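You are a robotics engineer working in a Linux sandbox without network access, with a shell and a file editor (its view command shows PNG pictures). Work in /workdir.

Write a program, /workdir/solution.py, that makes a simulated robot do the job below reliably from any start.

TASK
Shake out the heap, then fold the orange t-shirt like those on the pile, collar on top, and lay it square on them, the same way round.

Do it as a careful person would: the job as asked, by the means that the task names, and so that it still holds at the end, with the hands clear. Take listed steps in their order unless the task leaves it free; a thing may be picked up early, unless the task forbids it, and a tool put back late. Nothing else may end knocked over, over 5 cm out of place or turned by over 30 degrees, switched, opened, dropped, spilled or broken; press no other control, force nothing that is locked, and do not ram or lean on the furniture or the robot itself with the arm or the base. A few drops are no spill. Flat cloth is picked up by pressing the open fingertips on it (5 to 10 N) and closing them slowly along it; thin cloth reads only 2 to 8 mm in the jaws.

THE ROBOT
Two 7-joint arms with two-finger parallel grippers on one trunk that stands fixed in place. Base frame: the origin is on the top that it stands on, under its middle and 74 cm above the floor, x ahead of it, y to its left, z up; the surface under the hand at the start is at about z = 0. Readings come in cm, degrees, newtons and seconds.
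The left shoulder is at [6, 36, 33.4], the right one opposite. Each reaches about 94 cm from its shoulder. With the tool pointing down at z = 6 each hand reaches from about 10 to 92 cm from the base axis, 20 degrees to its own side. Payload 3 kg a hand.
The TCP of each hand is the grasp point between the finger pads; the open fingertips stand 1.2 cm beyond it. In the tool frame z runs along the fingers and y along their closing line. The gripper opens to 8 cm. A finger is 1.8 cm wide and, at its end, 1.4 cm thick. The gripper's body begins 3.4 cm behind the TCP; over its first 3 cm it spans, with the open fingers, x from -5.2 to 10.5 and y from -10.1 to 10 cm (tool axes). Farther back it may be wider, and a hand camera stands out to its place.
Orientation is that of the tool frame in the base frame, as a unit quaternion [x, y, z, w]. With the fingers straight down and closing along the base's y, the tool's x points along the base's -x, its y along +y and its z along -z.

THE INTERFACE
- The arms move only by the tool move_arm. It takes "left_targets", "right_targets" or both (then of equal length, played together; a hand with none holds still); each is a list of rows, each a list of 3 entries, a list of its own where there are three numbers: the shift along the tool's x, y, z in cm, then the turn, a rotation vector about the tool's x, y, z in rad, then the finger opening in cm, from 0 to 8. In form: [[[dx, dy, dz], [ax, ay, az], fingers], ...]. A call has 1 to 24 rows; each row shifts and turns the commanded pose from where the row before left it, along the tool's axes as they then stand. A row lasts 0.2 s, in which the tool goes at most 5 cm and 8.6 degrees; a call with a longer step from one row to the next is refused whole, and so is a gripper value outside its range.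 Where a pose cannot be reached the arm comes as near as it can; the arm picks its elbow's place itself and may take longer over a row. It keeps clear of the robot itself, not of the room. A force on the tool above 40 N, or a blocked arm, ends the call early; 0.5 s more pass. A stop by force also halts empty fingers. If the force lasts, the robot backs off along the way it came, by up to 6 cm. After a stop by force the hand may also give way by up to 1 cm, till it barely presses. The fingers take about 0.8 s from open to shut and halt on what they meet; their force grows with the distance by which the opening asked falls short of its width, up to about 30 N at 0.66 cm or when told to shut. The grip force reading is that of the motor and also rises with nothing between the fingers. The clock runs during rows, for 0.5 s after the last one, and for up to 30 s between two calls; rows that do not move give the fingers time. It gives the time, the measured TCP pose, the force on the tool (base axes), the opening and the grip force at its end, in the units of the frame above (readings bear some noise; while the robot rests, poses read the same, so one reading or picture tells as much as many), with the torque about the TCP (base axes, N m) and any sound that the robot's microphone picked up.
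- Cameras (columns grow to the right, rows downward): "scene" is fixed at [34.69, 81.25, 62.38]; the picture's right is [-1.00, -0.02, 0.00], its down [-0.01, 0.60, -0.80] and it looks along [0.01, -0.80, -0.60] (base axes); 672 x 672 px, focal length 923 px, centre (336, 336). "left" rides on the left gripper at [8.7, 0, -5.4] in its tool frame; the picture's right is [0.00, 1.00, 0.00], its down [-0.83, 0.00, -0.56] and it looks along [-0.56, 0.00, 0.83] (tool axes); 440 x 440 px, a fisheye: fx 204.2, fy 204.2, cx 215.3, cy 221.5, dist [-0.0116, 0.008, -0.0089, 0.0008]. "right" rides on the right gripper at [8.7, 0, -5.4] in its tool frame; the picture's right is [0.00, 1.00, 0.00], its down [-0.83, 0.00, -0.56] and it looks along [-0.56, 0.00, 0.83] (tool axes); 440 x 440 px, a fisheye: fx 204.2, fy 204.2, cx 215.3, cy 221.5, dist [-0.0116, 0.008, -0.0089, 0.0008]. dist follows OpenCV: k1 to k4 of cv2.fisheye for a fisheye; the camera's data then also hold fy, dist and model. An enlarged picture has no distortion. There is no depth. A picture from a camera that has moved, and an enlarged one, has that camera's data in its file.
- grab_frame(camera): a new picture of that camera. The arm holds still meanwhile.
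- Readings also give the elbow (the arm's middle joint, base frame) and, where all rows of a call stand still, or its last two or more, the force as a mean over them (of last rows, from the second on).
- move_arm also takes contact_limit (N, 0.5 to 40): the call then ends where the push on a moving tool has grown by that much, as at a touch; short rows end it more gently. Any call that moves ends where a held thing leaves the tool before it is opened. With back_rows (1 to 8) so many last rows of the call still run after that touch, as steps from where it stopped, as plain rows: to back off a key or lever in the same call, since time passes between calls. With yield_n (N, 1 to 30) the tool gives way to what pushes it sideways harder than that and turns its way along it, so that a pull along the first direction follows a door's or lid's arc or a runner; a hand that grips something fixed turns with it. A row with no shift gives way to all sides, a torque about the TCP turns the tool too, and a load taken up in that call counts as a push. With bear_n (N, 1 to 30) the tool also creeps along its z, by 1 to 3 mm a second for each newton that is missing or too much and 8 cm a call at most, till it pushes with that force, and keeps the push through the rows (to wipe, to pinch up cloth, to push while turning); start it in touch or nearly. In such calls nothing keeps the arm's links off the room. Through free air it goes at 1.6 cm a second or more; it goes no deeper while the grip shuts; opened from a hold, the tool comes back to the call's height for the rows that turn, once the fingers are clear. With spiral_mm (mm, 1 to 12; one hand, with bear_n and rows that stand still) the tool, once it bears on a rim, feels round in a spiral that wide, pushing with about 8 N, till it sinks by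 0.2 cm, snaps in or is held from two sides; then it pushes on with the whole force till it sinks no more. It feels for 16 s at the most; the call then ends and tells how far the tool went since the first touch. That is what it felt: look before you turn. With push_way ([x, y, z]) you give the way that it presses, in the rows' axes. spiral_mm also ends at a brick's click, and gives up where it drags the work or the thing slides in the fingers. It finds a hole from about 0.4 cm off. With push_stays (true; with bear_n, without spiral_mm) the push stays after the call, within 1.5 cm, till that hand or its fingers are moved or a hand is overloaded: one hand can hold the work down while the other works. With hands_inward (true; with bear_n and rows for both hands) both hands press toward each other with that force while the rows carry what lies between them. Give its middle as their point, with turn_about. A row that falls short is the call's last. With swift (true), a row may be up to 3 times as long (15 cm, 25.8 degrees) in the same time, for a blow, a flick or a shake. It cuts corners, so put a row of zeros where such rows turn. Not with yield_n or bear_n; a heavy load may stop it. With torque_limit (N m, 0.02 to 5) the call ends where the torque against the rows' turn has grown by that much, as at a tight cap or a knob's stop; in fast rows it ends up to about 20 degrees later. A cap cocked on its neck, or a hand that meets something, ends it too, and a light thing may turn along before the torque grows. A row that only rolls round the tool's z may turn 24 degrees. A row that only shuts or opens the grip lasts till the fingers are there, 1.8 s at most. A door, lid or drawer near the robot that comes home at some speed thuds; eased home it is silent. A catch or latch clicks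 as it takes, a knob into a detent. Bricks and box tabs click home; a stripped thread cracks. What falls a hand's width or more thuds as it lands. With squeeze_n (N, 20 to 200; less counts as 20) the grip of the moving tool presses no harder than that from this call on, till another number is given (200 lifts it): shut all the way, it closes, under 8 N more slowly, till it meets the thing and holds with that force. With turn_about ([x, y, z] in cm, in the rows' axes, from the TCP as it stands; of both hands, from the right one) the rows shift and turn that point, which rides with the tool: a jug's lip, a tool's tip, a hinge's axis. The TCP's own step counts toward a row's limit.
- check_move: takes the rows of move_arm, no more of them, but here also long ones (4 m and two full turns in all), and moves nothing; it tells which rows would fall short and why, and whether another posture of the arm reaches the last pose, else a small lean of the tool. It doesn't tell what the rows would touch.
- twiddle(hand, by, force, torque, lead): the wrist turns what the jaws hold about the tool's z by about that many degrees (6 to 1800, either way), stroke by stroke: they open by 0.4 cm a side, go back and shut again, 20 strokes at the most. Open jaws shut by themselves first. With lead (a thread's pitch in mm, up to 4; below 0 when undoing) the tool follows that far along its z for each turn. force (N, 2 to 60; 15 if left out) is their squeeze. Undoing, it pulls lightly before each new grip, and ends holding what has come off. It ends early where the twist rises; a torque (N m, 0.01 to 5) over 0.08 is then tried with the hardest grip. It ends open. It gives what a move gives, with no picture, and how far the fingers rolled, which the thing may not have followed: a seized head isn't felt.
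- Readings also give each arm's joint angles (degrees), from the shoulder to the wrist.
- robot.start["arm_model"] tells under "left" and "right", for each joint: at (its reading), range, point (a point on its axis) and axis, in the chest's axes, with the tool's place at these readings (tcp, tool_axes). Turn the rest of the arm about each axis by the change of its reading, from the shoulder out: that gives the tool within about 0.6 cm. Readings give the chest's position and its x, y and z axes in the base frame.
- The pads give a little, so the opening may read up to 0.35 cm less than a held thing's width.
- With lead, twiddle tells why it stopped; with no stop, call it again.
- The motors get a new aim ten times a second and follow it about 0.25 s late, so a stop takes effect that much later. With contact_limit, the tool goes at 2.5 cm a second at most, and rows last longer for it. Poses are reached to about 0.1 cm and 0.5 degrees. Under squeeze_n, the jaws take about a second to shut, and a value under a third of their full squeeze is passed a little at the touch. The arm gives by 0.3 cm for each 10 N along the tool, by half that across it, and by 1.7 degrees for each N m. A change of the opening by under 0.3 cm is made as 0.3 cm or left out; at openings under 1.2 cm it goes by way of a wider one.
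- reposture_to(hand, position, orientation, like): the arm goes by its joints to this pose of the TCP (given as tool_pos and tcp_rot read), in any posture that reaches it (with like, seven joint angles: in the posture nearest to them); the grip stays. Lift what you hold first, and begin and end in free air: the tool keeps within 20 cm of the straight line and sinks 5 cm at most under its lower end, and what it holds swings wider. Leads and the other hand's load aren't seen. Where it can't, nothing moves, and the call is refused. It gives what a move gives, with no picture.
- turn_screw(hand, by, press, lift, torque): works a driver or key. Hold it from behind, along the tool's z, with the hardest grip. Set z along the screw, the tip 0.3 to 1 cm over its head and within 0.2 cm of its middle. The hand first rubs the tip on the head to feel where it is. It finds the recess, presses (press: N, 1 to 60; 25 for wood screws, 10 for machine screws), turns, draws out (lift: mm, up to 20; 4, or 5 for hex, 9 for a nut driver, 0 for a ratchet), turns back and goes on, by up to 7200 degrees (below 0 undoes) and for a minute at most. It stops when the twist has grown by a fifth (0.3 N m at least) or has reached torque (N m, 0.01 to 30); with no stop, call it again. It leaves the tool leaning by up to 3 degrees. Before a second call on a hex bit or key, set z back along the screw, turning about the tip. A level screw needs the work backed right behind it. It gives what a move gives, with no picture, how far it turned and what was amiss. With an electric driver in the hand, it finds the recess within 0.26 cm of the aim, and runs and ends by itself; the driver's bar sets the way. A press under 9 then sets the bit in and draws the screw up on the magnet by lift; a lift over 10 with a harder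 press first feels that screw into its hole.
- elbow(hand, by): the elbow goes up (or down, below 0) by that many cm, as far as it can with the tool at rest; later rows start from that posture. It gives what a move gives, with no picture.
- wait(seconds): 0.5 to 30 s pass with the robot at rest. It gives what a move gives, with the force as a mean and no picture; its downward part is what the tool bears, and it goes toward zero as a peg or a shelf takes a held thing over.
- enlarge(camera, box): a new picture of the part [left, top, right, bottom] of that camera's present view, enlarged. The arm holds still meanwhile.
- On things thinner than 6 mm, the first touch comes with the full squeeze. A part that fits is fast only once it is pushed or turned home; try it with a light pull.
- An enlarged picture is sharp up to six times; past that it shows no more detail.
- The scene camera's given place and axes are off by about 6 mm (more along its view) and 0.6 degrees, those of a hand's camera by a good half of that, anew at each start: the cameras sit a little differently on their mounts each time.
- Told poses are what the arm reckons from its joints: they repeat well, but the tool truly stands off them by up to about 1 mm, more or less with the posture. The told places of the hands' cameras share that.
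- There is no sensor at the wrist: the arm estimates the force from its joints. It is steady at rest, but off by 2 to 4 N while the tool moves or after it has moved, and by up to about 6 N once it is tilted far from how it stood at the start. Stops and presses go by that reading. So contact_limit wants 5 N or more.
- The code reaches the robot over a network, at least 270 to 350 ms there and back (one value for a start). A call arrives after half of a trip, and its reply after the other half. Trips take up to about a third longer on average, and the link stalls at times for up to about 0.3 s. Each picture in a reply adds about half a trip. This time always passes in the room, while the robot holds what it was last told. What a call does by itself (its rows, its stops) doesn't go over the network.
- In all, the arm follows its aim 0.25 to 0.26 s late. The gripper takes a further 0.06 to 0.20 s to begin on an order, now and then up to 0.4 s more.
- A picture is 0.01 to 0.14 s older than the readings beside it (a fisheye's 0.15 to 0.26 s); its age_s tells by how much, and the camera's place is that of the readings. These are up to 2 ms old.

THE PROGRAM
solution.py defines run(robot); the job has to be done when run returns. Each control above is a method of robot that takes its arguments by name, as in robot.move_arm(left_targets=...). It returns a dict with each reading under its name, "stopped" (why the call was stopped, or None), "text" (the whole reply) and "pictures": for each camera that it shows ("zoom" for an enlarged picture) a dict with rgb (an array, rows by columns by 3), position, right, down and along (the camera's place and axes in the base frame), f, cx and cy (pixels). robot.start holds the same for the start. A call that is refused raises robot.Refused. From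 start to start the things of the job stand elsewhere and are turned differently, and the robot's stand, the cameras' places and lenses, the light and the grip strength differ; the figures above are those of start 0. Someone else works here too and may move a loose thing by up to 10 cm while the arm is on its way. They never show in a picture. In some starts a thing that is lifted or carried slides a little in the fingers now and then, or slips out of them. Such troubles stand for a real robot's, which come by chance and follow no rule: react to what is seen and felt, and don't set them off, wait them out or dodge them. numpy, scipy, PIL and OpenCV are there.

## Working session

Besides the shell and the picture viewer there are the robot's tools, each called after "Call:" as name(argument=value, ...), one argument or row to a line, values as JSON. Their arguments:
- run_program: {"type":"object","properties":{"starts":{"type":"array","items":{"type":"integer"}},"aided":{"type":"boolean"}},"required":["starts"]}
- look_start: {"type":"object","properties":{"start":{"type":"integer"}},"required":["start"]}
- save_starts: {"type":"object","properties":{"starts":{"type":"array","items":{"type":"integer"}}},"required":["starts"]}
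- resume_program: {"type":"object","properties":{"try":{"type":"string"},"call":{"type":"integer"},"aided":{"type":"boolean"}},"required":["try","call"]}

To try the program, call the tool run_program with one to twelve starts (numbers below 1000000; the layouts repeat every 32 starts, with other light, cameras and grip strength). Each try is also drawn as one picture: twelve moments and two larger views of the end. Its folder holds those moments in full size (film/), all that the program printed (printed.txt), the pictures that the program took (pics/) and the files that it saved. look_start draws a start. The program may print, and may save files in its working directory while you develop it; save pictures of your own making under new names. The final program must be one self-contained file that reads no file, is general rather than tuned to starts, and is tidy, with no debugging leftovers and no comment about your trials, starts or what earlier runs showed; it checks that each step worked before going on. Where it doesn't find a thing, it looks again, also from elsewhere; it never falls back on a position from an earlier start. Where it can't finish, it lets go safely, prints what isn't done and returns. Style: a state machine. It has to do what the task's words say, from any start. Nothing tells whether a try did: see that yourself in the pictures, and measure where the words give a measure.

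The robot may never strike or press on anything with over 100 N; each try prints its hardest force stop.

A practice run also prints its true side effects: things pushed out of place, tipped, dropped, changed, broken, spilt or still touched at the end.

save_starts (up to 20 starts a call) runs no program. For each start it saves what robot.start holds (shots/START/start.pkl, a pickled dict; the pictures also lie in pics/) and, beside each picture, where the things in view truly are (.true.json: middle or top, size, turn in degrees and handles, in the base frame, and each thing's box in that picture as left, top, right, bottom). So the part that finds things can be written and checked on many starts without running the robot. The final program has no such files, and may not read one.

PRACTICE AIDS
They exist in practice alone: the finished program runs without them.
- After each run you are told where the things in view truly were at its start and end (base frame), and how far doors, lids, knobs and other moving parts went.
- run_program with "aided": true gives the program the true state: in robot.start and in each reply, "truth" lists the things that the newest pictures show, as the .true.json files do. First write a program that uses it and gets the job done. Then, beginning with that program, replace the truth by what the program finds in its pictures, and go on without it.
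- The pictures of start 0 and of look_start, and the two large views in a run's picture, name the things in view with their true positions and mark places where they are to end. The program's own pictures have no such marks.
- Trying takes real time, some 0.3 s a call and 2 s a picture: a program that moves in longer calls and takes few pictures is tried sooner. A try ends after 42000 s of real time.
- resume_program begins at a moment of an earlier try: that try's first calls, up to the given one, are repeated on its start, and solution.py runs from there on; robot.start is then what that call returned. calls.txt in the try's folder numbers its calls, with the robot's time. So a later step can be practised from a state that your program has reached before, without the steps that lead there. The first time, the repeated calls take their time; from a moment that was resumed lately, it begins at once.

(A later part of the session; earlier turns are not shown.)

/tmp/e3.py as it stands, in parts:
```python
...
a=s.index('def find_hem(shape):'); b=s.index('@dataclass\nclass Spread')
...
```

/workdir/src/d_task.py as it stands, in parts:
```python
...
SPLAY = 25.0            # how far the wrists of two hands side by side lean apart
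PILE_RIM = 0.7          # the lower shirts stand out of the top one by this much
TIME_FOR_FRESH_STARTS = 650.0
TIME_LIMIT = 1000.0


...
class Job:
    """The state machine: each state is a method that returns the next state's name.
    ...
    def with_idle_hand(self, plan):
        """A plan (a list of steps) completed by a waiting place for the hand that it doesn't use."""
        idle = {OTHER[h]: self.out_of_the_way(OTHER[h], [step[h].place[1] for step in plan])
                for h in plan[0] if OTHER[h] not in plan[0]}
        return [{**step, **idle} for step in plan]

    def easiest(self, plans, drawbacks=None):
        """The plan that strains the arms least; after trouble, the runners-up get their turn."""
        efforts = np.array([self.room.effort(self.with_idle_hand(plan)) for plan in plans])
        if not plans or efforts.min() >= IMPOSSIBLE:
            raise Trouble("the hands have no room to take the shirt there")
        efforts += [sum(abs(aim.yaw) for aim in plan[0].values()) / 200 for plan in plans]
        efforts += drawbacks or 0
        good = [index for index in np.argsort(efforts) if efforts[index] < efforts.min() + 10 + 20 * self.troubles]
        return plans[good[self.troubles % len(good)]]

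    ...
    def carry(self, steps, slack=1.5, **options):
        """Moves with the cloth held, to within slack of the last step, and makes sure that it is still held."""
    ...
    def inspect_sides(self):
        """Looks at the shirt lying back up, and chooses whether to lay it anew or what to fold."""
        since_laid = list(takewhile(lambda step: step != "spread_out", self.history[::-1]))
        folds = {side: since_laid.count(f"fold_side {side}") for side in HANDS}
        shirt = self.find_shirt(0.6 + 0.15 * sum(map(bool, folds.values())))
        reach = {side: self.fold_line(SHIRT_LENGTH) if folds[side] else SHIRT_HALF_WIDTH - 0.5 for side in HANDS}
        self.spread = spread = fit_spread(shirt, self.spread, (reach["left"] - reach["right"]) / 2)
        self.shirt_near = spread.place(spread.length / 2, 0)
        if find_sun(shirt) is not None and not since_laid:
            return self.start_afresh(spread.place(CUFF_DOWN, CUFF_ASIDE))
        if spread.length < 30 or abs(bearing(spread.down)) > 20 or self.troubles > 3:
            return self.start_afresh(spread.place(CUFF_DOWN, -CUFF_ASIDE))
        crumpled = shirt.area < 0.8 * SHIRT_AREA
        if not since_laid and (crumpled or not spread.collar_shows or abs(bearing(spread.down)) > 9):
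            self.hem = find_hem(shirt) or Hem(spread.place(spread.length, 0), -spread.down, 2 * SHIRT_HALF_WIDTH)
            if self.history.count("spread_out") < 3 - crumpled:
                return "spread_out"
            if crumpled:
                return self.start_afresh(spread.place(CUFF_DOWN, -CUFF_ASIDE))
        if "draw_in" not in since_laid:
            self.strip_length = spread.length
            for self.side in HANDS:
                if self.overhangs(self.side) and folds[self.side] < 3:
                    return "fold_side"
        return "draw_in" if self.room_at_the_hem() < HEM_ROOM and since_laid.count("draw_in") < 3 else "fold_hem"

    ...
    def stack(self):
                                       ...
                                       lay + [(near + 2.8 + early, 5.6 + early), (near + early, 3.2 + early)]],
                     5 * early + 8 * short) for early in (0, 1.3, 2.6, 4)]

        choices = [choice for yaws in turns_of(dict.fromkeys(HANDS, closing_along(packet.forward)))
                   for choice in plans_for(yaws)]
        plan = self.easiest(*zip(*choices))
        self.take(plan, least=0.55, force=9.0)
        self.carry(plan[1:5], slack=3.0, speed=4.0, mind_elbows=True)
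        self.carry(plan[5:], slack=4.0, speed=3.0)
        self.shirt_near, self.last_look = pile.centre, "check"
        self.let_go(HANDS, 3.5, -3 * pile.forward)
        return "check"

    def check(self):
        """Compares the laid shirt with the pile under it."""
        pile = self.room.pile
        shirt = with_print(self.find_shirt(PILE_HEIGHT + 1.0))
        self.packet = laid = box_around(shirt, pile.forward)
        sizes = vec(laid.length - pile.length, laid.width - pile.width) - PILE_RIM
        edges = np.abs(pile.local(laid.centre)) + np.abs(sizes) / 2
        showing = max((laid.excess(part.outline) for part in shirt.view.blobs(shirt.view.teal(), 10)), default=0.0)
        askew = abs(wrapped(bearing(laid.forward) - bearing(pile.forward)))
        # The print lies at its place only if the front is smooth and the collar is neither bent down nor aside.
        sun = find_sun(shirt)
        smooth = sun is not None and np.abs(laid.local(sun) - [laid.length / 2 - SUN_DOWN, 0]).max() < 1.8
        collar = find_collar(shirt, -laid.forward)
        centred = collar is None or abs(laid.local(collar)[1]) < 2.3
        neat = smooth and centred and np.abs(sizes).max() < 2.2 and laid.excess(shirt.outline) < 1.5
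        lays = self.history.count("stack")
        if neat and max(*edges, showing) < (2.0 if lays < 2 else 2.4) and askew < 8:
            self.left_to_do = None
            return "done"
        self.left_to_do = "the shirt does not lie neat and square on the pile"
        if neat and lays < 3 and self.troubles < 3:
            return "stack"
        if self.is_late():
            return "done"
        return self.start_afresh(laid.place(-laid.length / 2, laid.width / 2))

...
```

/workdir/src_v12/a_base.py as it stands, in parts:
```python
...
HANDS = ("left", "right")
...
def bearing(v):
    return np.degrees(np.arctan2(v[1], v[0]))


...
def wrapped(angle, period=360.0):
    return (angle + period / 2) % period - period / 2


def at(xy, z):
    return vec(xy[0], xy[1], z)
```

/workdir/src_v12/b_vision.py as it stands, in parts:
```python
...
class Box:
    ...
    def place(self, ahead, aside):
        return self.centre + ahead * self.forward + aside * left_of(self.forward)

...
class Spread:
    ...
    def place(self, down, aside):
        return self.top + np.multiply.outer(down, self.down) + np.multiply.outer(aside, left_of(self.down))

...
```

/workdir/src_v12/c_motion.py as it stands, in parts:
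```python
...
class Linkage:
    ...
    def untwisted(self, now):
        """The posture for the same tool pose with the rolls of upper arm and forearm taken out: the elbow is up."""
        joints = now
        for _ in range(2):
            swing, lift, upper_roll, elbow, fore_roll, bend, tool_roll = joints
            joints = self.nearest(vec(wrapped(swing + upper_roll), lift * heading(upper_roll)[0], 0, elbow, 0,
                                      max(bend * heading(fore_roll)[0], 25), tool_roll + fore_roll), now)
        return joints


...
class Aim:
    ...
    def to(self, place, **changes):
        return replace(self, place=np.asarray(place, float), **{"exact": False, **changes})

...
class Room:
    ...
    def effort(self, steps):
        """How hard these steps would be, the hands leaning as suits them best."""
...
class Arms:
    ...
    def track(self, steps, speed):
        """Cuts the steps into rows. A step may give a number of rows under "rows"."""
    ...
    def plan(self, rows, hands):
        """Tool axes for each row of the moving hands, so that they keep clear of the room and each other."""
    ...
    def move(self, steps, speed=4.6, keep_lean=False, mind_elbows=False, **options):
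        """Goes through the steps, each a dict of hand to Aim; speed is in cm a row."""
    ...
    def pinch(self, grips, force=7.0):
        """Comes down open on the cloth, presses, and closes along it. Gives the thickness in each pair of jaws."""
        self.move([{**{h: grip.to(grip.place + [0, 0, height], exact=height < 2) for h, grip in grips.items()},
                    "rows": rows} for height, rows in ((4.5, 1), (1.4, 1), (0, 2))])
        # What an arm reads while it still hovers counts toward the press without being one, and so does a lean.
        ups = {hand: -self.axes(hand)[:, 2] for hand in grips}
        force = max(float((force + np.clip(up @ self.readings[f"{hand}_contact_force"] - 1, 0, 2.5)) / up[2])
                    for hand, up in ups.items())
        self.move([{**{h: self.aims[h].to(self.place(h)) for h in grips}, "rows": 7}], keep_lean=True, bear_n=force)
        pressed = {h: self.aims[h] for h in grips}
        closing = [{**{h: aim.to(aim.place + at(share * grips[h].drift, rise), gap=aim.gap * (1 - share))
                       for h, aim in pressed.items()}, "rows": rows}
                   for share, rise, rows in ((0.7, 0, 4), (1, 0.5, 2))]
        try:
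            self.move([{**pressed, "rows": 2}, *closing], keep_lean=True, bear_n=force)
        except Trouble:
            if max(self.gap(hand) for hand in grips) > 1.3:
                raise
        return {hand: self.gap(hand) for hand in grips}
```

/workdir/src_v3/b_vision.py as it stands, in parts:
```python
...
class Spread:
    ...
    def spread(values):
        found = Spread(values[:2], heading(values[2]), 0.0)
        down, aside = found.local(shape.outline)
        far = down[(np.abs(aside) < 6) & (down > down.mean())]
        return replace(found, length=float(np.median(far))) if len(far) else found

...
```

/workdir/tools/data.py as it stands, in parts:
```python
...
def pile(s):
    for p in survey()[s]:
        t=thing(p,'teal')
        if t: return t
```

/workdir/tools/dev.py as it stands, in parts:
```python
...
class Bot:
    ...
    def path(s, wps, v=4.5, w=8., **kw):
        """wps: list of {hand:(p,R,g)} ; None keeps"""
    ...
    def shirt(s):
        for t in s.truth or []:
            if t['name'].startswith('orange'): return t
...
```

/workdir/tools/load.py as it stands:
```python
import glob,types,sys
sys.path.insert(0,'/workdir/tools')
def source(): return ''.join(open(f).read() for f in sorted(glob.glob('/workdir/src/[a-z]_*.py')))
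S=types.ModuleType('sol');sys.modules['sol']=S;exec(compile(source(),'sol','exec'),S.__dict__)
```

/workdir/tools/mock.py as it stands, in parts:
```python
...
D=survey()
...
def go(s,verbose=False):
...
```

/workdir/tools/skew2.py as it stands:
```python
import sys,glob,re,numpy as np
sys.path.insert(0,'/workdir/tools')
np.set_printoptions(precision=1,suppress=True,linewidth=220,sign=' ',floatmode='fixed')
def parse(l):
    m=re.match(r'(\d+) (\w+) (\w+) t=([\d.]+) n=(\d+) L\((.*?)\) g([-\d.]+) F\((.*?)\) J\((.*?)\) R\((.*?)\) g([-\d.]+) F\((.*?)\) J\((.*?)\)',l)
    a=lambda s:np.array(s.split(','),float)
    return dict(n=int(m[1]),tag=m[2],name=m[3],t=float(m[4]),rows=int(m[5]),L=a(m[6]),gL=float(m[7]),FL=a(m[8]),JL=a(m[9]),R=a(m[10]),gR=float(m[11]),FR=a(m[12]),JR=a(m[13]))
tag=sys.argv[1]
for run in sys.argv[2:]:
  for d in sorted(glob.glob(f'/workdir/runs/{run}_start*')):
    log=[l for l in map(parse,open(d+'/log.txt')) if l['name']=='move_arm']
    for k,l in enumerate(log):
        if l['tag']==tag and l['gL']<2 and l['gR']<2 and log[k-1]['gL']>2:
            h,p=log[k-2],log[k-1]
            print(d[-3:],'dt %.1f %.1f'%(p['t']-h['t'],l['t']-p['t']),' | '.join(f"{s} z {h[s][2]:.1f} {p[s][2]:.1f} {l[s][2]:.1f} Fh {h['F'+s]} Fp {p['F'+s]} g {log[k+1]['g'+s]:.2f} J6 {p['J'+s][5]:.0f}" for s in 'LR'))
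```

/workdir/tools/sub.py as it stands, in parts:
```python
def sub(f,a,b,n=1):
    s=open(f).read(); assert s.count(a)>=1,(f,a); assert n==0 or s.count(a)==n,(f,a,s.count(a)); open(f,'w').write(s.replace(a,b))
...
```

```bash
cd /workdir && python3 tools/skew2.py fold_hem 030 031 | cut -c1-175; python3 tools/skew2.py draw_in 030 031| cut -c1-175; echo; python3 tools/skew2.py fold_side 031 | cut -c1-175; echo;  python3 tools/skew2.py spread_out 031 | cut -c1-175
```

```text
512 dt 2.3 2.6 L z 3.0 1.8 1.9 Fh [-3.6 -1.7 -0.4] Fp [-2.2  1.0 11.3] g 0.52 J6 23 | R z 3.1 1.9 1.9 Fh [-0.1  2.7 -1.0] Fp [-0.3 -0.1 10.3] g 0.48 J6 26
513 dt 2.2 2.5 L z 3.0 1.8 1.8 Fh [ 0.0  0.2  1.3] Fp [ 0.2  1.9  5.9] g 0.74 J6 29 | R z 3.0 1.9 1.9 Fh [-2.9  1.4  2.6] Fp [-1.9 -1.0  4.6] g 0.60 J6 30
514 dt 2.4 2.6 L z 3.0 1.9 1.9 Fh [ 0.2 -0.6  1.6] Fp [-0.5  0.7  8.0] g 0.41 J6 28 | R z 3.0 1.7 1.7 Fh [ 1.0 -0.7  1.0] Fp [ 0.6 -2.6  6.3] g 0.37 J6 28
515 dt 2.4 2.5 L z 3.0 1.7 1.8 Fh [-2.0  1.1  0.7] Fp [-2.3  0.3  8.4] g 0.48 J6 21 | R z 3.1 1.9 2.0 Fh [-0.3 -0.2  0.9] Fp [ 0.4 -3.2  8.7] g 0.40 J6 29
516 dt 2.4 2.5 L z 3.0 1.8 1.9 Fh [ 1.4 -0.9 -1.3] Fp [-0.1  1.0  9.3] g 0.51 J6 23 | R z 3.0 1.6 1.7 Fh [ 2.0  0.5 -3.2] Fp [-0.8 -2.5  8.0] g 0.55 J6 13
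517 dt 2.3 2.5 L z 2.9 2.0 1.9 Fh [-0.9  0.0  2.0] Fp [-0.5 -1.1  3.0] g 0.49 J6 26 | R z 3.0 1.8 1.9 Fh [-1.0  1.7  1.7] Fp [-4.5 -1.7  9.2] g 0.52 J6 30
518 dt 2.3 2.6 L z 3.1 1.9 1.9 Fh [-1.9  1.2  2.6] Fp [-1.6  1.4  7.4] g 0.52 J6 23 | R z 3.2 1.8 1.8 Fh [-1.1  0.8  0.3] Fp [-4.4 -5.3 10.1] g 0.52 J6 22
519 dt 2.2 2.4 L z 3.0 1.7 1.8 Fh [-0.2  0.3 -1.6] Fp [-1.4  2.6 12.6] g 0.50 J6 36 | R z 3.1 2.0 1.9 Fh [ 0.0 -1.0  4.9] Fp [-0.9 -2.0  4.1] g 0.40 J6 22
520 dt 2.3 2.9 L z 3.0 1.8 1.9 Fh [-0.2 -0.6 -1.5] Fp [-1.2  2.7  7.8] g 0.63 J6 31 | R z 3.0 1.8 1.9 Fh [-1.0  1.4 -0.8] Fp [-2.3 -1.4 10.7] g 0.44 J6 35
521 dt 2.3 2.4 L z 3.2 1.7 1.9 Fh [ 0.7 -0.7  0.3] Fp [-1.1  3.2 11.8] g 0.57 J6 26 | R z 3.2 2.1 1.9 Fh [-1.2  0.4  3.0] Fp [-0.9  1.5  3.1] g 0.80 J6 21
522 dt 2.2 2.4 L z 3.1 1.9 1.9 Fh [-1.0 -0.5 -0.4] Fp [-1.6  1.4  9.4] g 0.49 J6 26 | R z 3.2 1.7 1.8 Fh [ 3.0 -1.7  0.2] Fp [ 2.0 -1.9  3.3] g 0.61 J6 29
524 dt 2.2 2.6 L z 3.0 1.8 1.9 Fh [ 0.7  0.4 -0.2] Fp [-0.2  0.6  8.6] g 0.42 J6 25 | R z 3.1 1.9 1.9 Fh [-0.8  1.5  1.6] Fp [-0.1 -1.4  5.9] g 0.40 J6 28
525 dt 2.3 3.1 L z 3.0 1.9 1.9 Fh [-1.0 -0.8  1.7] Fp [-1.8 -0.4  2.9] g 0.48 J6 16 | R z 3.0 1.8 1.9 Fh [ 0.1 -0.4 -0.3] Fp [-0.1 -2.6  6.4] g 0.44 J6 20
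526 dt 2.2 2.5 L z 3.1 1.7 1.9 Fh [ 1.4 -0.6  0.3] Fp [-1.8  1.0  8.5] g 0.67 J6 30 | R z 3.1 2.0 1.9 Fh [ 0.5  1.5  0.7] Fp [-0.6 -1.0 10.2] g 0.32 J6 25
527 dt 2.3 2.5 L z 3.0 1.9 1.9 Fh [-1.6  0.2  2.5] Fp [-0.9  0.6  3.5] g 0.41 J6 23 | R z 3.2 1.9 1.9 Fh [ 1.1  0.3 -0.9] Fp [-0.5 -2.8  9.2] g 0.41 J6 28
528 dt 2.2 2.4 L z 3.0 1.8 1.8 Fh [ 0.0 -0.3 -0.4] Fp [-1.2  1.3  8.9] g 0.48 J6 25 | R z 3.0 1.8 1.8 Fh [ 0.1 -0.1 -0.7] Fp [-1.1 -1.1  9.8] g 0.56 J6 22
529 dt 2.3 2.6 L z 3.0 1.8 1.9 Fh [ 0.3  1.2 -0.8] Fp [ 0.7  3.4  8.8] g 0.50 J6 17 | R z 3.1 2.0 1.9 Fh [-0.6 -1.5  1.0] Fp [ 0.6 -2.5  2.9] g 0.50 J6 24
530 dt 2.3 2.6 L z 3.1 2.1 1.8 Fh [-1.1  1.1  1.3] Fp [-0.9  2.9  0.7] g 0.52 J6 19 | R z 2.9 2.1 1.9 Fh [-2.4 -0.1  1.9] Fp [-0.5 -1.0  5.2] g 0.48 J6 8
533 dt 2.9 2.7 L z 3.0 1.8 1.9 Fh [ 0.1  1.7  0.8] Fp [-0.4  3.7  7.1] g 0.54 J6 19 | R z 3.0 1.8 1.9 Fh [-0.9 -1.2  0.0] Fp [-1.1 -3.2  6.7] g 0.46 J6 21
534 dt 2.2 2.4 L z 3.0 1.8 1.9 Fh [ 1.1 -1.8  0.3] Fp [-1.4  0.9 11.6] g 0.59 J6 24 | R z 3.4 2.0 1.8 Fh [ 1.6 -1.1  2.9] Fp [ 1.3 -1.6  3.3] g 0.49 J6 30
555 dt 2.3 2.5 L z 3.4 1.8 1.7 Fh [-1.5  0.8 -0.9] Fp [-4.3  3.0 10.2] g 0.47 J6 22 | R z 3.2 1.7 1.8 Fh [-1.3 -1.0 -2.5] Fp [-4.1 -5.6  9.6] g 0.51 J6 24
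521 dt 2.2 2.9 L z 3.5 1.9 1.6 Fh [ 0.8 -0.4  0.4] Fp [-1.6  0.8  8.8] g 0.46 J6 18 | R z 4.0 2.4 1.9 Fh [ 0.2  0.9  0.8] Fp [-2.0 -2.3 11.1] g 0.27 J6 24
522 dt 2.2 2.9 L z 3.8 2.3 2.0 Fh [-0.9 -0.1 -1.5] Fp [-1.2  2.6  8.8] g 0.34 J6 28 | R z 3.7 2.5 2.0 Fh [ 0.6 -1.2  1.4] Fp [ 0.2 -1.1  0.7] g 0.27 J6 4
530 dt 2.3 2.5 L z 3.7 2.2 2.0 Fh [-1.9 -0.7  1.2] Fp [-3.6  3.1 11.5] g 0.18 J6 27 | R z 3.7 2.7 2.3 Fh [-1.4  0.2  2.3] Fp [-0.5 -0.7  3.1] g 0.22 J6 9
555 dt 2.3 2.6 L z 3.4 1.9 1.6 Fh [-0.4  1.0 -0.1] Fp [-3.5  2.7 10.0] g 0.31 J6 12 | R z 4.0 2.4 1.9 Fh [ 1.8  0.9 -2.5] Fp [ 1.5 -4.0 10.6] g 0.20 J6 26

524 dt 2.2 2.5 L z 2.4 1.5 1.5 Fh [-2.5  0.7  0.4] Fp [-1.6 -1.6  6.2] g 0.28 J6 30 | R z 2.3 1.6 1.7 Fh [ 0.2  0.2  0.1] Fp [-0.8 -0.9  7.0] g 0.20 J6 27
524 dt 2.3 2.4 L z 2.3 1.6 1.7 Fh [-0.5  0.7 -0.2] Fp [-1.6  1.6  6.7] g 0.32 J6 28 | R z 2.5 1.4 1.5 Fh [ 0.6 -0.1 -0.2] Fp [-0.8 -0.8  7.8] g 0.32 J6 31
525 dt 2.2 2.5 L z 2.4 1.5 1.5 Fh [-0.5 -0.5  2.5] Fp [-0.8  1.1  4.2] g 0.26 J6 23 | R z 2.3 1.6 1.7 Fh [ 1.5  0.1 -0.8] Fp [ 1.0 -1.4  8.6] g 0.22 J6 28
525 dt 2.3 2.5 L z 2.3 1.6 1.7 Fh [-0.6 -0.4  2.8] Fp [-1.1  0.9  7.2] g 0.26 J6 25 | R z 2.4 1.5 1.5 Fh [-0.8 -1.4  0.7] Fp [-3.4  0.0  9.0] g 0.33 J6 23
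526 dt 2.2 2.4 L z 2.3 1.5 1.5 Fh [ 0.2 -0.5  1.2] Fp [-1.1  1.3  7.4] g 0.40 J6 26 | R z 2.3 1.6 1.7 Fh [ 1.6  0.0  0.2] Fp [ 1.6 -2.2  8.0] g 0.49 J6 37
526 dt 2.2 2.4 L z 2.3 1.4 1.5 Fh [-0.2 -0.3  0.3] Fp [-0.2  0.2  6.3] g 0.31 J6 35 | R z 2.4 1.7 1.7 Fh [ 2.3 -0.5  0.8] Fp [ 2.0  0.5  5.4] g 0.41 J6 10
527 dt 2.2 3.1 L z 2.4 1.5 1.5 Fh [ 0.2  0.6  1.0] Fp [-1.1 -0.5  7.2] g 0.33 J6 30 | R z 2.3 1.6 1.7 Fh [ 0.7  0.8 -0.7] Fp [ 0.0 -1.0  7.4] g 0.44 J6 26
527 dt 2.3 2.5 L z 2.4 1.5 1.5 Fh [ 1.8  0.4  1.4] Fp [-0.7 -0.5  7.3] g 0.48 J6 25 | R z 2.3 1.5 1.6 Fh [ 0.8  0.7  0.1] Fp [-0.9 -1.9  7.8] g 0.37 J6 32
528 dt 2.2 2.5 L z 2.4 1.5 1.5 Fh [ 0.3 -0.3 -0.7] Fp [-0.3 -0.1  7.1] g 0.35 J6 24 | R z 2.6 1.9 1.8 Fh [ 0.3  0.1 -0.4] Fp [-0.8 -1.3  6.4] g 0.27 J6 32
528 dt 2.2 2.5 L z 2.4 1.7 1.8 Fh [-0.6 -0.3 -0.2] Fp [-0.4  0.9  8.1] g 0.39 J6 18 | R z 2.5 1.5 1.6 Fh [ 0.4  0.2  1.3] Fp [-0.6 -0.9  6.4] g 0.41 J6 42
529 dt 2.2 2.5 L z 2.4 1.4 1.5 Fh [-0.1  0.4  0.7] Fp [-0.8  0.1  8.2] g 0.31 J6 22 | R z 2.3 1.6 1.6 Fh [ 1.0 -0.9  1.4] Fp [ 0.5 -1.1  4.7] g 0.37 J6 23
529 dt 2.4 2.5 L z 2.3 1.5 1.6 Fh [ 2.1  1.5 -0.2] Fp [ 0.5  3.4  8.1] g 0.37 J6 27 | R z 2.4 1.5 1.5 Fh [-0.1 -1.2  2.4] Fp [-1.1 -0.9  5.4] g 0.25 J6 21
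530 dt 2.2 2.5 L z 2.3 1.6 1.6 Fh [-1.1  0.2  2.1] Fp [ 0.1 -0.9  2.9] g 0.30 J6 10 | R z 2.2 1.6 1.6 Fh [-0.6  0.1  1.5] Fp [-0.5  1.1  7.3] g 0.55 J6 30
530 dt 2.4 2.5 L z 2.6 1.7 1.7 Fh [-0.9  0.7  1.4] Fp [-1.1  0.8  2.7] g 0.30 J6 17 | R z 2.5 1.8 1.9 Fh [-0.9  0.4  1.3] Fp [ 1.8  0.3  7.2] g 0.33 J6 15
533 dt 2.3 2.5 L z 2.4 1.6 1.6 Fh [ 1.0  1.3 -0.5] Fp [-1.0  1.3  7.3] g 0.36 J6 22 | R z 2.3 1.7 1.8 Fh [-0.7 -0.2 -0.7] Fp [-1.3 -2.3  6.9] g 0.45 J6 26
533 dt 2.4 2.5 L z 2.4 1.7 1.8 Fh [ 0.1  0.9 -0.4] Fp [-1.1  1.9  7.5] g 0.45 J6 23 | R z 2.4 1.5 1.6 Fh [-2.3 -0.2 -0.7] Fp [-2.0 -0.6  6.8] g 0.51 J6 24
534 dt 2.7 2.5 L z 2.4 1.5 1.6 Fh [-0.4 -0.6  0.0] Fp [-1.5 -1.9  9.0] g 0.40 J6 30 | R z 2.4 1.5 1.5 Fh [-0.8 -0.9  1.5] Fp [-0.6 -0.7  3.9] g 0.33 J6 30
534 dt 2.2 2.4 L z 2.3 1.8 1.9 Fh [ 1.5 -1.2  0.1] Fp [-2.7 -0.1  7.5] g 0.46 J6 26 | R z 2.3 1.5 1.5 Fh [-0.2 -1.9  1.3] Fp [-0.8 -1.7  4.5] g 0.33 J6 31
555 dt 2.3 2.5 L z 2.5 1.6 1.5 Fh [-0.6 -0.1 -1.0] Fp [-0.8  0.4  5.8] g 0.23 J6 12 | R z 3.1 1.5 1.6 Fh [-0.9 -1.8 -0.6] Fp [-0.7 -0.9  5.7] g 0.23 J6 37

524 dt 2.2 2.5 L z 2.4 1.5 1.6 Fh [-0.1 -0.8 -0.9] Fp [-1.9  0.2  8.3] g 0.26 J6 27 | R z 2.4 1.5 1.5 Fh [ 0.3  0.5  1.7] Fp [-3.0 -1.8  9.6] g 0.24 J6 22
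525 dt 2.3 3.1 L z 2.4 1.4 1.5 Fh [-0.5  0.0  3.0] Fp [-0.6 -0.3  5.8] g 0.26 J6 24 | R z 2.3 1.5 1.5 Fh [-0.4  0.7 -0.6] Fp [-0.9 -0.6  9.2] g 0.26 J6 24
526 dt 2.2 2.4 L z 2.5 1.7 1.7 Fh [-0.1  0.6  0.3] Fp [ 1.2  0.2  0.6] g 0.43 J6 12 | R z 2.4 1.5 1.5 Fh [ 1.7 -0.6  0.1] Fp [ 1.3 -1.3  5.1] g 0.25 J6 25
527 dt 2.2 2.5 L z 2.4 1.4 1.5 Fh [ 0.4  0.3  0.7] Fp [-0.8 -0.7  7.2] g 0.37 J6 28 | R z 2.4 1.5 1.6 Fh [-0.2  0.6 -0.7] Fp [-1.7  0.1  6.3] g 0.44 J6 22
528 dt 2.2 2.5 L z 2.4 1.5 1.5 Fh [-0.5 -1.0 -0.4] Fp [-2.3 -0.8  6.8] g 0.35 J6 23 | R z 2.3 1.5 1.5 Fh [-0.7  0.2  0.1] Fp [ 0.1 -1.6  8.2] g 0.38 J6 26
529 dt 2.4 2.4 L z 2.4 1.4 1.5 Fh [-0.9 -0.8 -1.9] Fp [-0.5 -0.6  5.6] g 0.43 J6 25 | R z 2.4 1.5 1.6 Fh [-0.5 -0.4 -1.2] Fp [-0.9 -2.0  7.4] g 0.25 J6 18
530 dt 2.5 2.5 L z 2.5 1.6 1.8 Fh [-1.2 -0.3  0.4] Fp [-0.3  0.4  1.6] g 0.26 J6 19 | R z 2.4 1.5 1.6 Fh [-1.1  0.5  2.2] Fp [ 0.0  0.2  3.2] g 0.26 J6 17
533 dt 2.4 2.5 L z 2.4 1.6 1.6 Fh [ 1.7  1.9 -0.3] Fp [-0.4  2.4  7.0] g 0.39 J6 20 | R z 2.4 1.5 1.6 Fh [-0.7  0.0  0.8] Fp [-2.1 -1.3  6.6] g 0.26 J6 25
534 dt 2.2 2.4 L z 2.5 1.6 1.6 Fh [ 0.3 -2.4  1.7] Fp [-0.5 -0.8  8.6] g 0.33 J6 21 | R z 2.5 1.5 1.5 Fh [-0.4 -1.4  0.9] Fp [-0.7 -1.9  6.7] g 0.36 J6 25
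541 dt 2.2 2.5 L z 2.5 1.9 1.9 Fh [ 0.2 -1.4  0.8] Fp [ 1.6 -2.3  5.1] g 0.29 J6 18 | R z 2.4 1.7 1.8 Fh [-1.8 -1.7 -0.1] Fp [-0.9 -1.3  8.6] g 0.43 J6 17
555 dt 2.3 2.5 L z 2.5 1.7 1.8 Fh [-0.4  0.5  0.2] Fp [-0.8  0.9  2.7] g 0.20 J6 16 | R z 2.5 1.4 1.6 Fh [ 0.9 -0.3 -0.6] Fp [-1.5 -2.7  8.9] g 0.23 J6 13
555 dt 2.2 2.5 L z 2.8 1.8 1.7 Fh [-0.3  0.8 -1.8] Fp [-0.6  2.0  7.5] g 0.20 J6 5 | R z 2.4 1.3 1.4 Fh [-0.1 -1.1 -1.8] Fp [-1.9  0.3  6.3] g 0.23 J6 7
555 dt 2.3 2.4 L z 2.3 1.4 1.4 Fh [-1.0 -0.1 -0.2] Fp [-1.4 -1.3  6.1] g 0.23 J6 8 | R z 2.4 1.4 1.5 Fh [-2.3 -1.0  0.5] Fp [-3.2 -1.4  7.6] g 0.23 J6 3
```

```bash
cd /workdir/tools && cat > /tmp/eff.py <<'EOF'
import sys
sys.path.insert(0,'/workdir/tools')
import mock,numpy as np
from load import S
old=S.Job.easiest
def easiest(self,plans,drawbacks=None):
    if self.state in ('fold_side','draw_in','fold_hem'):
        E=np.array([self.room.effort(self.with_idle_hand(p)) for p in plans]); D=np.array(drawbacks or [0]*len(plans))
        print(self.state,self.side)
        for i in np.argsort(E+D)[:7]:
            if E[i]<1000: print('   %.0f +%.0f'%(E[i],D[i]),*[f'{h} {a.place} yaw {a.yaw:.0f}' for h,a in plans[i][0].items()])
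    return old(self,plans,drawbacks)
S.Job.easiest=easiest
for s in sys.argv[1:]: mock.go(int(s),True)
EOF
OMP_NUM_THREADS=1 python3 /tmp/eff.py 11 29 2>&1 | cut -c1-200
```

```text
fold_side left
   7 +4 left [43.1 15.1  2.3] yaw -0 right [20.8 21.3  2.3] yaw 180
   14 +4 left [43.1 15.1  2.3] yaw -0 right [20.8 21.3  2.3] yaw -0
   27 +2 left [44.1 15.   2.3] yaw -0 right [20.8 21.3  2.3] yaw -0
   29 +0 left [45.1 15.1  2.3] yaw -0 right [20.8 21.3  2.3] yaw -0
   1 +47 right [44.1 15.   2.3] yaw -0
   0 +49 right [43.1 15.1  2.3] yaw -0
   44 +6 right [43.1 15.1  2.3] yaw -0 left [17.4 22.5  2.3] yaw -0
fold_side right
   16 +4 right [ 43.  -14.    2.3] yaw 0 left [ 20.9 -20.1   2.3] yaw -180
   38 +0 left [ 45.  -14.    2.3] yaw 0 right [ 20.9 -20.1   2.3] yaw 0
   38 +6 right [ 43.  -14.    2.3] yaw 0 left [ 17.5 -21.5   2.3] yaw 0
   1 +47 left [ 44.  -13.9   2.3] yaw 0
   0 +49 left [ 43.  -14.    2.3] yaw 0
   0 +51 left [ 43.  -14.    2.3] yaw 0
   7 +45 left [ 45.  -14.    2.3] yaw 0
draw_in right
   10 +0 left [39.7  8.1  2.7] yaw -42 right [38.3 -7.2  2.7] yaw -42
   14 +0 left [39.7  8.1  2.7] yaw -42 right [38.3 -7.2  2.7] yaw 138
   11 +4 left [37.5  8.3  2.7] yaw -28 right [36.5 -7.1  2.7] yaw -28
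   11 +4 left [37.7  8.3  2.7] yaw -42 right [36.3 -7.1  2.7] yaw -42
   15 +0 left [38.6  8.1  2.7] yaw 28 right [39.4 -7.2  2.7] yaw 28
   11 +4 left [36.4  8.3  2.7] yaw -138 right [37.6 -7.1  2.7] yaw 42
   16 +0 left [38.4  8.1  2.7] yaw -138 right [39.6 -7.2  2.7] yaw 42
fold_hem right
   13 +0 left [37.1  6.7  2.7] yaw -90 right [37.2 -5.7  2.7] yaw -90
   16 +0 left [37.1  6.7  2.7] yaw 90 right [37.2 -5.7  2.7] yaw 90
   25 +0 left [37.1  6.7  2.7] yaw -90 right [37.2 -5.7  2.7] yaw 90
   34 +0 left [37.1  6.7  2.7] yaw 90 right [37.2 -5.7  2.7] yaw -90
The shirt lies folded on the pile.
11 wall 50 ['stack', 'check'] 18 N 22 T 7.0 top 7,0 L 32  rl lr draw11@32 g30.4 END rows 778 calls 112 cpu 26 | hang.pin.l(10,-20) w_in.pin.r(10,-25) _hem.pin.r(5,-35) tack.pin.r(15,-35)
    hang pin left [32.3 19.9  2.6] cam dir [-0.4  0.9] lean [ 10. -20.]
    hang rel left [ 31.  -18.    3.1] cam dir [-0.4  0.9] lean [-0. -0.]
    shake_open pin left [31.  22.7  2.5] cam dir [0. 1.] lean [  0. -15.]
    shake_open pin right [ 31.  -16.4   2.5] cam dir [-0. -1.] lean [ 0. 10.]
    shake_open rel left [22.  20.2  7.1] cam dir [0.1 0.9] lean [ 25. -25.]
    shake_open rel right [ 22.  -20.2   7.1] cam dir [ 0.1 -0.9] lean [25. 25.]
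    spread_out pin left [35.5 14.6  2.4] cam dir [-1.  0.] lean [10. -0.]
    spread_out pin right [ 35.8 -14.6   2.4] cam dir [-1.  0.] lean [10. -0.]
    spread_out rel left [45.  13.3  2.7] cam dir [-0.9  0.1] lean [-20. -20.]
    spread_out rel right [ 45.  -13.3   2.7] cam dir [-0.9 -0. ] lean [-20.  10.]
    fold_side pin left [43.1 15.1  2.3] cam dir [-1.  0.] lean [0. 0.]
    fold_side pin right [20.4 21.3  2.4] cam dir [ 1. -0.] lean [-10.   0.]
    fold_side rel left [43.   4.5  2.7] cam dir [-1.  0.] lean [  0. -15.]
    fold_side rel right [20.6  0.7  2.7] cam dir [0.9 0. ] lean [-20.  10.]
    fold_side pin left [ 20.5 -20.1   2.4] cam dir [1. 0.] lean [-10.   0.]
    fold_side pin right [ 43.  -13.8   2.6] cam dir [-1. -0.] lean [0. 5.]
    fold_side rel left [20.7  1.   3.1] cam dir [ 0.9 -0. ] lean [-20. -10.]
    fold_side rel right [43.  -3.1  3.1] cam dir [-1. -0.] lean [-0. 15.]
    draw_in pin left [39.9  8.5  3.5] cam dir [-0.7  0.7] lean [ 5. 10.]
    draw_in pin right [38.8 -8.5  3.7] cam dir [-0.7  0.6] lean [ 10. -25.]
    draw_in rel left [28.4  7.4  3.3] cam dir [-0.7  0.7] lean [20. 10.]
    draw_in rel right [28.3 -6.5  3.3] cam dir [-0.6  0.5] lean [ 20. -30.]
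    fold_hem pin left [37.3  7.5  3.3] cam dir [-0.   0.9] lean [ 5. 20.]
    fold_hem pin right [37.4 -7.2  3.3] cam dir [0.  0.8] lean [  5. -35.]
    fold_hem rel left [17.3  7.1  4.5] cam dir [-0.1  1. ] lean [30. 15.]
    fold_hem rel right [17.3 -6.2  4.4] cam dir [0.1 0.8] lean [ 30. -35.]
    stack pin left [27.8  7.6  3.7] cam dir [-0.  1.] lean [10. 15.]
    stack pin right [28.2 -8.   4.1] cam dir [0.1 0.8] lean [ 15. -35.]
    stack rel left [ 26.4 -34.    7.5] cam dir [0.4 0.8] lean [15. 25.]
    stack rel right [ 20.5 -46.4   7.4] cam dir [0.5 0.7] lean [ 10. -45.]
fold_side left
   7 +4 left [43.  15.   2.3] yaw -0 right [20.8 21.3  2.3] yaw 180
   15 +4 left [43.  15.   2.3] yaw -0 right [20.8 21.3  2.3] yaw -0
   29 +0 left [45.  15.   2.3] yaw -0 right [20.8 21.3  2.3] yaw -0
   27 +2 left [44.  15.1  2.3] yaw -0 right [20.8 21.3  2.3] yaw -0
   1 +47 right [44.  15.1  2.3] yaw -0
   0 +49 right [43.  15.   2.3] yaw -0
   43 +6 right [43.  15.   2.3] yaw -0 left [17.3 22.4  2.3] yaw -0
fold_side right
   15 +4 right [ 43.1 -14.    2.3] yaw 0 left [ 20.8 -20.1   2.3] yaw -180
   39 +0 left [ 45.1 -14.    2.3] yaw 0 right [ 20.8 -20.1   2.3] yaw 0
   37 +6 right [ 43.1 -14.    2.3] yaw 0 left [ 17.5 -21.6   2.3] yaw 0
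   1 +47 left [ 44.1 -14.    2.3] yaw 0
   0 +49 left [ 43.1 -14.    2.3] yaw 0
   0 +51 left [ 43.1 -14.    2.3] yaw 0
   8 +45 left [ 45.1 -14.    2.3] yaw 0
draw_in right
   9 +0 left [39.7  8.1  2.7] yaw -42 right [38.3 -7.3  2.7] yaw -42
   14 +0 left [39.7  8.1  2.7] yaw -42 right [38.3 -7.3  2.7] yaw 138
   14 +0 left [38.5  8.1  2.7] yaw 28 right [39.5 -7.3  2.7] yaw 28
   11 +4 left [37.5  8.3  2.7] yaw -28 right [36.5 -7.1  2.7] yaw -28
   11 +4 left [37.7  8.3  2.7] yaw -42 right [36.3 -7.1  2.7] yaw -42
   12 +4 left [36.3  8.3  2.7] yaw -138 right [37.7 -7.1  2.7] yaw 42
   16 +0 left [38.3  8.1  2.7] yaw -138 right [39.7 -7.3  2.7] yaw 42
fold_hem right
   13 +0 left [37.2  6.7  2.7] yaw 90 right [37.1 -5.6  2.7] yaw 90
   13 +0 left [37.2  6.7  2.7] yaw -90 right [37.1 -5.6  2.7] yaw -90
   25 +0 left [37.2  6.7  2.7] yaw -90 right [37.1 -5.6  2.7] yaw 90
   44 +0 left [37.2  6.7  2.7] yaw 90 right [37.1 -5.6  2.7] yaw -90
The shirt lies folded on the pile.
29 wall 50 ['stack', 'check'] 18 N 22 T 7.0 top 7,0 L 32  rl lr draw11@32 g30.4 END rows 775 calls 111 cpu 26 | w_in.pin.r(10,-25) _hem.pin.l(5,35) tack.pin.r(15,-35)
    hang pin left [32.3 23.5  2.6] cam dir [-0.6  0.8] lean [ 10. -15.]
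    hang rel left [ 31.  -18.    3.1] cam dir [-0.4  0.9] lean [-0. -0.]
    shake_open pin left [31.  22.6  2.5] cam dir [0. 1.] lean [ -0. -15.]
    shake_open pin right [ 31.  -16.6   2.5] cam dir [-0. -1.] lean [ 0. 10.]
    shake_open rel left [22.  20.2  7.1] cam dir [0.1 0.9] lean [ 25. -25.]
    shake_open rel right [ 22.  -20.2   7.1] cam dir [ 0.1 -0.9] lean [25. 25.]
    spread_out pin left [35.7 14.6  2.4] cam dir [-1.  0.] lean [10. -0.]
    spread_out pin right [ 35.8 -14.6   2.4] cam dir [-1.  0.] lean [10. -0.]
    spread_out rel left [45.  13.4  2.7] cam dir [-0.9  0.1] lean [-20. -20.]
    spread_out rel right [ 45.  -13.4   2.7] cam dir [-0.9 -0. ] lean [-20.  10.]
    fold_side pin left [43.  15.   2.3] cam dir [-1.  0.] lean [-0. -0.]
    fold_side pin right [20.4 21.3  2.4] cam dir [ 1. -0.] lean [-10.   0.]
    fold_side rel left [43.   4.8  2.7] cam dir [-1.  0.] lean [ -0. -10.]
    fold_side rel right [20.7  0.8  2.7] cam dir [0.9 0. ] lean [-20.  10.]
    fold_side pin left [ 20.7 -20.1   2.4] cam dir [1. 0.] lean [-5.  0.]
    fold_side pin right [ 43.1 -13.3   3.1] cam dir [-1. -0.] lean [-0. 15.]
    fold_side rel left [20.7  0.8  3.1] cam dir [ 0.9 -0. ] lean [-20. -10.]
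    fold_side rel right [43.1 -3.3  3.1] cam dir [-1. -0.] lean [ 0. 10.]
    draw_in pin left [39.9  8.5  3.5] cam dir [-0.7  0.7] lean [ 5. 10.]
    draw_in pin right [38.8 -8.5  3.7] cam dir [-0.7  0.6] lean [ 10. -25.]
    draw_in rel left [28.3  7.4  3.3] cam dir [-0.7  0.7] lean [20. 10.]
    draw_in rel right [28.3 -6.6  3.3] cam dir [-0.6  0.5] lean [ 20. -30.]
    fold_hem pin left [37.4  8.2  3.3] cam dir [ 0.  -0.8] lean [ 5. 35.]
    fold_hem pin right [37.3 -6.2  3.3] cam dir [-0. -1.] lean [  5. -15.]
    fold_hem rel left [17.5  7.1  4.5] cam dir [ 0.1 -0.9] lean [35. 20.]
    fold_hem rel right [17.4 -6.   4.5] cam dir [-0.1 -0.8] lean [ 20. -35.]
    stack pin left [27.8  7.5  3.7] cam dir [-0.  1.] lean [10. 15.]
    stack pin right [28.2 -7.9  4.1] cam dir [0.1 0.8] lean [ 15. -35.]
    stack rel left [ 27.9 -35.    7.5] cam dir [0.1 0.9] lean [10. 25.]
    stack rel right [ 26.1 -48.4   7.5] cam dir [0.2 0.9] lean [ 20. -25.]
```

```bash
cd /workdir && awk '$1>=290 && $1<=360' runs/034_start587/calls.txt | tr '\n' ';' | cut -c1-2500; ls runs/034_start587/film; cat tools/raw.py
```

```text
290 736.9 s move_arm;291 739.5 s move_arm;292 740.8 s move_arm;293 745.3 s move_arm;294 747.1 s reposture_to;295 747.5 s grab_frame;296 748.0 s enlarge;297 754.1 s move_arm;298 755.7 s reposture_to;299 757.6 s move_arm;300 759.8 s move_arm;301 763.3 s move_arm;302 765.1 s move_arm;303 768.5 s move_arm;304 771.0 s move_arm;305 775.7 s move_arm;306 778.3 s move_arm;307 779.6 s move_arm;308 781.2 s reposture_to;309 785.7 s move_arm;310 787.2 s reposture_to;311 787.6 s grab_frame;312 788.2 s enlarge;313 793.3 s move_arm;314 794.8 s reposture_to;315 796.8 s move_arm;316 799.1 s move_arm;317 801.6 s move_arm;318 803.5 s move_arm;319 806.9 s move_arm;320 809.4 s move_arm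;321 812.7 s move_arm;322 815.5 s move_arm;323 817.9 s move_arm;324 819.3 s move_arm;325 821.0 s reposture_to;326 823.7 s move_arm;327 824.1 s grab_frame;328 824.6 s enlarge;329 833.3 s move_arm;330 835.5 s move_arm;331 838.8 s move_arm;332 842.2 s move_arm;333 844.1 s move_arm;334 847.2 s reposture_to;335 848.9 s move_arm;336 850.6 s move_arm;337 852.2 s move_arm;338 853.9 s move_arm;339 855.6 s move_arm;340 856.0 s grab_frame;341 856.6 s enlarge;342 860.9 s move_arm;343 863.2 s move_arm;344 864.8 s move_arm;345 866.5 s reposture_to;346 872.2 s reposture_to;347 873.7 s reposture_to;348 875.3 s reposture_to;349 876.8 s reposture_to;350 878.3 s reposture_to;351 879.8 s reposture_to;352 883.9 s move_arm;353 885.7 s reposture_to;354 887.4 s reposture_to;355 889.6 s move_arm;356 892.5 s reposture_to;357 896.0 s move_arm;358 897.8 s reposture_to;359 898.1 s grab_frame;360 898.6 s enlarge;
00_0s.png
01_39s.png
02_80s.png
03_120s.png
04_174s.png
05_249s.png
06_317s.png
07_441s.png
08_614s.png
09_758s.png
10_887s.png
11_1009s.png
# raw.py RUNDIR [idx...] : raw pictures of a run side by side -> viz/a.png
import sys,pickle,glob,numpy as np,cv2
d=sorted(glob.glob('/workdir/runs/*'))[-1] if sys.argv[1]=='-' else '/workdir/runs/'+sys.argv[1]
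try: P=pickle.load(open(d+'/pics.pkl','rb'))
except Exception: P=[]
opt=dict(a.split('=') for a in sys.argv[2:] if '=' in a)
idx=[int(a) for a in sys.argv[2:] if '=' not in a] or range(len(P))
n=int(opt.get('px',440)); per=int(opt.get('per',4)); ims=[]
for i in idx:
    p=P[i]
    if 'cam' in opt and p['cam'] not in opt['cam'].split(','): continue
    im=cv2.resize(p['rgb'],(n,n),interpolation=cv2.INTER_AREA if n<len(p['rgb']) else cv2.INTER_CUBIC)
    cv2.putText(im,f"{i} {p['cam']} {p['tag']}@{p['call']}",(3,n-6),0,0.5,(255,255,0),1); ims.append(im)
while len(ims)%per and len(ims)>per: ims.append(0*ims[0])
out=np.vstack([np.hstack(ims[i:i+per]) for i in range(0,len(ims),per)])
cv2.imwrite('/workdir/viz/a.png',out[...,::-1]);print(out.shape)
```

```bash
cd /workdir && python3 - <<'EOF'
import cv2,numpy as np
ims=[cv2.imread(f) for f in ('runs/034_start587/film/10_887s.png','runs/034_start587/film/05_249s.png')]
import glob
print([i.shape for i in ims], glob.glob('runs/033_start573/film/*'))
cv2.imwrite('viz/a.png',np.hstack(ims))
EOF
grep -h -i "blocked\|did not get\|would meet" runs/0{29,30,31}_*/notes.txt | sort | uniq -c; grep -l TROUBLE runs/0{29,30,31}_*/notes.txt; for r in 029_start491 029_start509 031_start555; do echo $r; grep -B1 TROUBLE runs/$r/notes.txt | cut -c1-150; done
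```

```text
[(400, 640, 3), (400, 640, 3)] ['runs/033_start573/film/06_172s.png', 'runs/033_start573/film/08_283s.png', 'runs/033_start573/film/10_421s.png', 'runs/033_start573/film/02_52s.png', 'runs/033_start573/film/07_220s.png', 'runs/033_start573/film/05_137s.png', 'runs/033_start573/film/09_336s.png', 'runs/033_start573/film/00_0s.png', 'runs/033_start573/film/03_74s.png', 'runs/033_start573/film/04_104s.png', 'runs/033_start573/film/01_26s.png', 'runs/033_start573/film/11_512s.png']
      9    TROUBLE a hand did not get to its place
      1    TROUBLE stopped in row 12 (right hand): the arm was blocked (forearm on something outside); the commanded pose is now the measured one
      1    TROUBLE stopped in row 7 (left hand): the arm was blocked (forearm on the robot's body); the commanded pose is now the measured one
      1    TROUBLE stopped in row 7 (right hand): the arm was blocked; the commanded pose is now the measured one
runs/029_start484/notes.txt
runs/029_start491/notes.txt
runs/029_start498/notes.txt
runs/029_start510/notes.txt
runs/030_start518/notes.txt
runs/030_start521/notes.txt
runs/030_start523/notes.txt
runs/031_start525/notes.txt
runs/031_start534/notes.txt
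runs/031_start542/notes.txt
runs/031_start555/notes.txt
029_start491
== spread_out call 50 t 114.3 real 1819
   TROUBLE a hand did not get to its place
--
== shake_open call 82 t 206.2 real 3663
   TROUBLE stopped in row 1 (right hand): the force on the tool passed its limit at 65 N (the readings are from after the stop); the commanded pose is
029_start509
031_start555
== fold_side call 84 t 197.3 real 3368
   TROUBLE the left hand has no room for its next move
```

View /workdir/viz/a.png

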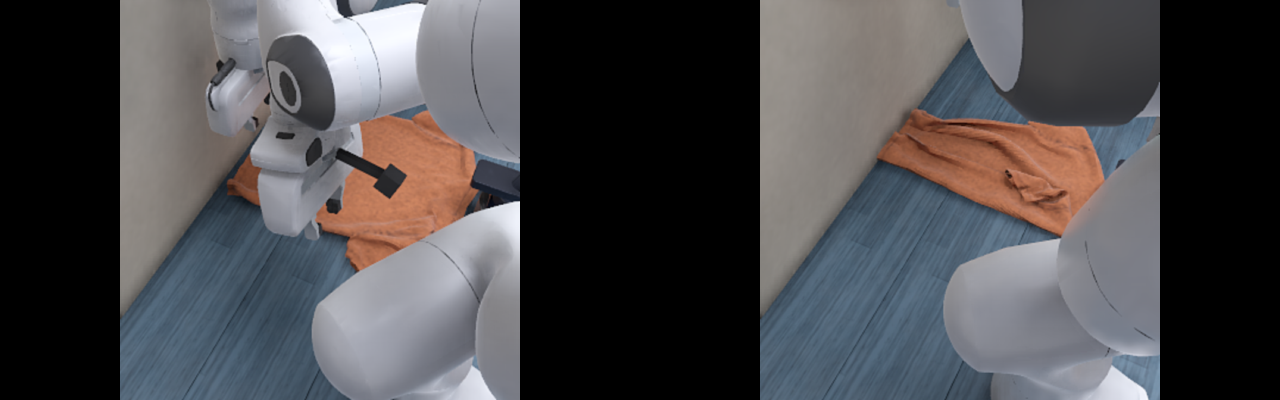

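```bash
cd /workdir && cat tools/sub.py && python3 - <<'EOF'
import sys
sys.path.insert(0,'/workdir/tools')
from sub import *
sub(C,'''        self.move([{**{h: self.aims[h].to(self.place(h)) for h in grips}, "rows": 7}], keep_lean=True, bear_n=force)
''','''        for _ in range(2):
            self.move([{**{h: self.aims[h].to(self.place(h)) for h in grips}, "rows": 7}], keep_lean=True, bear_n=force)
            # A hand that is still sinking would gather less cloth than the other.
            if all(up @ self.readings[f"{hand}_contact_force"] > 0.55 * force for hand, up in ups.items()):
                break
''')
sub(D,'''PILE_RIM = 0.7          # the lower shirts stand out of the top one by this much
TIME_FOR_FRESH_STARTS = 650.0
TIME_LIMIT = 1000.0
''','''CLOTH_BEYOND_TCP = 1.7  # where held cloth leaves the fingers
PILE_RIM = 0.7          # the lower shirts stand out of the top one by this much
PILE_SLANT = 1.5        # the top shirt's sides run this much askew of the pile
TIME_FOR_FRESH_STARTS = 850.0
TIME_LIMIT = 1500.0
''')
sub(D,'''        good = [index for index in np.argsort(efforts) if efforts[index] < efforts.min() + 10 + 20 * self.troubles]
''','''        bearable = efforts.min() + 10 + 20 * min(self.troubles, 4)
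        good = [index for index in np.argsort(efforts) if efforts[index] < bearable]
''')
sub(D,'''abs(bearing(spread.down)) > 20 or self.troubles > 3:''','''abs(bearing(spread.down)) > 20 or self.troubles > 6:''')
sub(D,'''        self.carry(plan[5:], slack=4.0, speed=3.0)
''','''        # A hand that has to lean along the pile holds the cloth off its TCP, which would turn the shirt.
        axes = self.arms.plan(self.arms.track(plan[5:], 3.0), HANDS)
        shifts = {h: at(-CLOTH_BEYOND_TCP * (axes[h][-1][:2, 2] @ pile.forward) * pile.forward, 0) for h in HANDS}
        ending = [{h: aim.to(aim.place + shifts[h]) for h, aim in step.items()} for step in plan[-2:]]
        self.carry(plan[5:-2] + ending, slack=4.0, speed=3.0)
''')
sub(D,'''        askew = abs(wrapped(bearing(laid.forward) - bearing(pile.forward)))
''','''        askew = abs(wrapped(bearing(laid.forward) - bearing(pile.forward) + PILE_SLANT))
''')
sub(D,'''        if neat and max(*edges, showing) < (2.0 if lays < 2 else 2.4) and askew < 8:
''','''        # What is only just good enough is laid a second time, if the hands can get at it.
        most_off, most_askew = (2.0, 6.0) if lays < 2 and not self.troubles else (2.4, 8.0)
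        if neat and max(*edges, showing) < most_off and askew < most_askew:
''')
EOF
grep -n "stack" runs/030_start513/notes.txt runs/030_start516/notes.txt runs/030_start518/notes.txt runs/030_start521/notes.txt runs/029_start498/notes.txt runs/031_start526/notes.txt; awk 'length>120' src/*.py
```

```text
def sub(f,a,b,n=1):
    s=open(f).read(); assert s.count(a)>=1,(f,a); assert n==0 or s.count(a)==n,(f,a,s.count(a)); open(f,'w').write(s.replace(a,b))
def between(f,a,b,new):
    s=open(f).read(); i=s.index(a); j=s.index(b,i); open(f,'w').write(s[:i]+new+s[j:])
A,B,C,D=['/workdir/src/'+n+'.py' for n in ('a_base','b_vision','c_motion','d_task')]
runs/030_start513/notes.txt:35:== stack call 88 t 206.1 real 3659
runs/030_start513/notes.txt:40:== stack call 101 t 244.9 real 4658
runs/030_start516/notes.txt:35:== stack call 88 t 211.8 real 3701
runs/030_start516/notes.txt:40:== stack call 100 t 248.2 real 4532
runs/030_start518/notes.txt:35:== stack call 88 t 195.8 real 3070
runs/030_start518/notes.txt:40:== stack call 103 t 233.1 real 4181
runs/030_start518/notes.txt:47:== stack call 116 t 273.2 real 4952
runs/030_start518/notes.txt:54:== stack call 129 t 305.8 real 5336
runs/030_start521/notes.txt:47:== stack call 145 t 308.2 real 4494
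runs/029_start498/notes.txt:60:== stack call 124 t 297.3 real 4411
runs/031_start526/notes.txt:35:== stack call 100 t 218.3 real 3441
```

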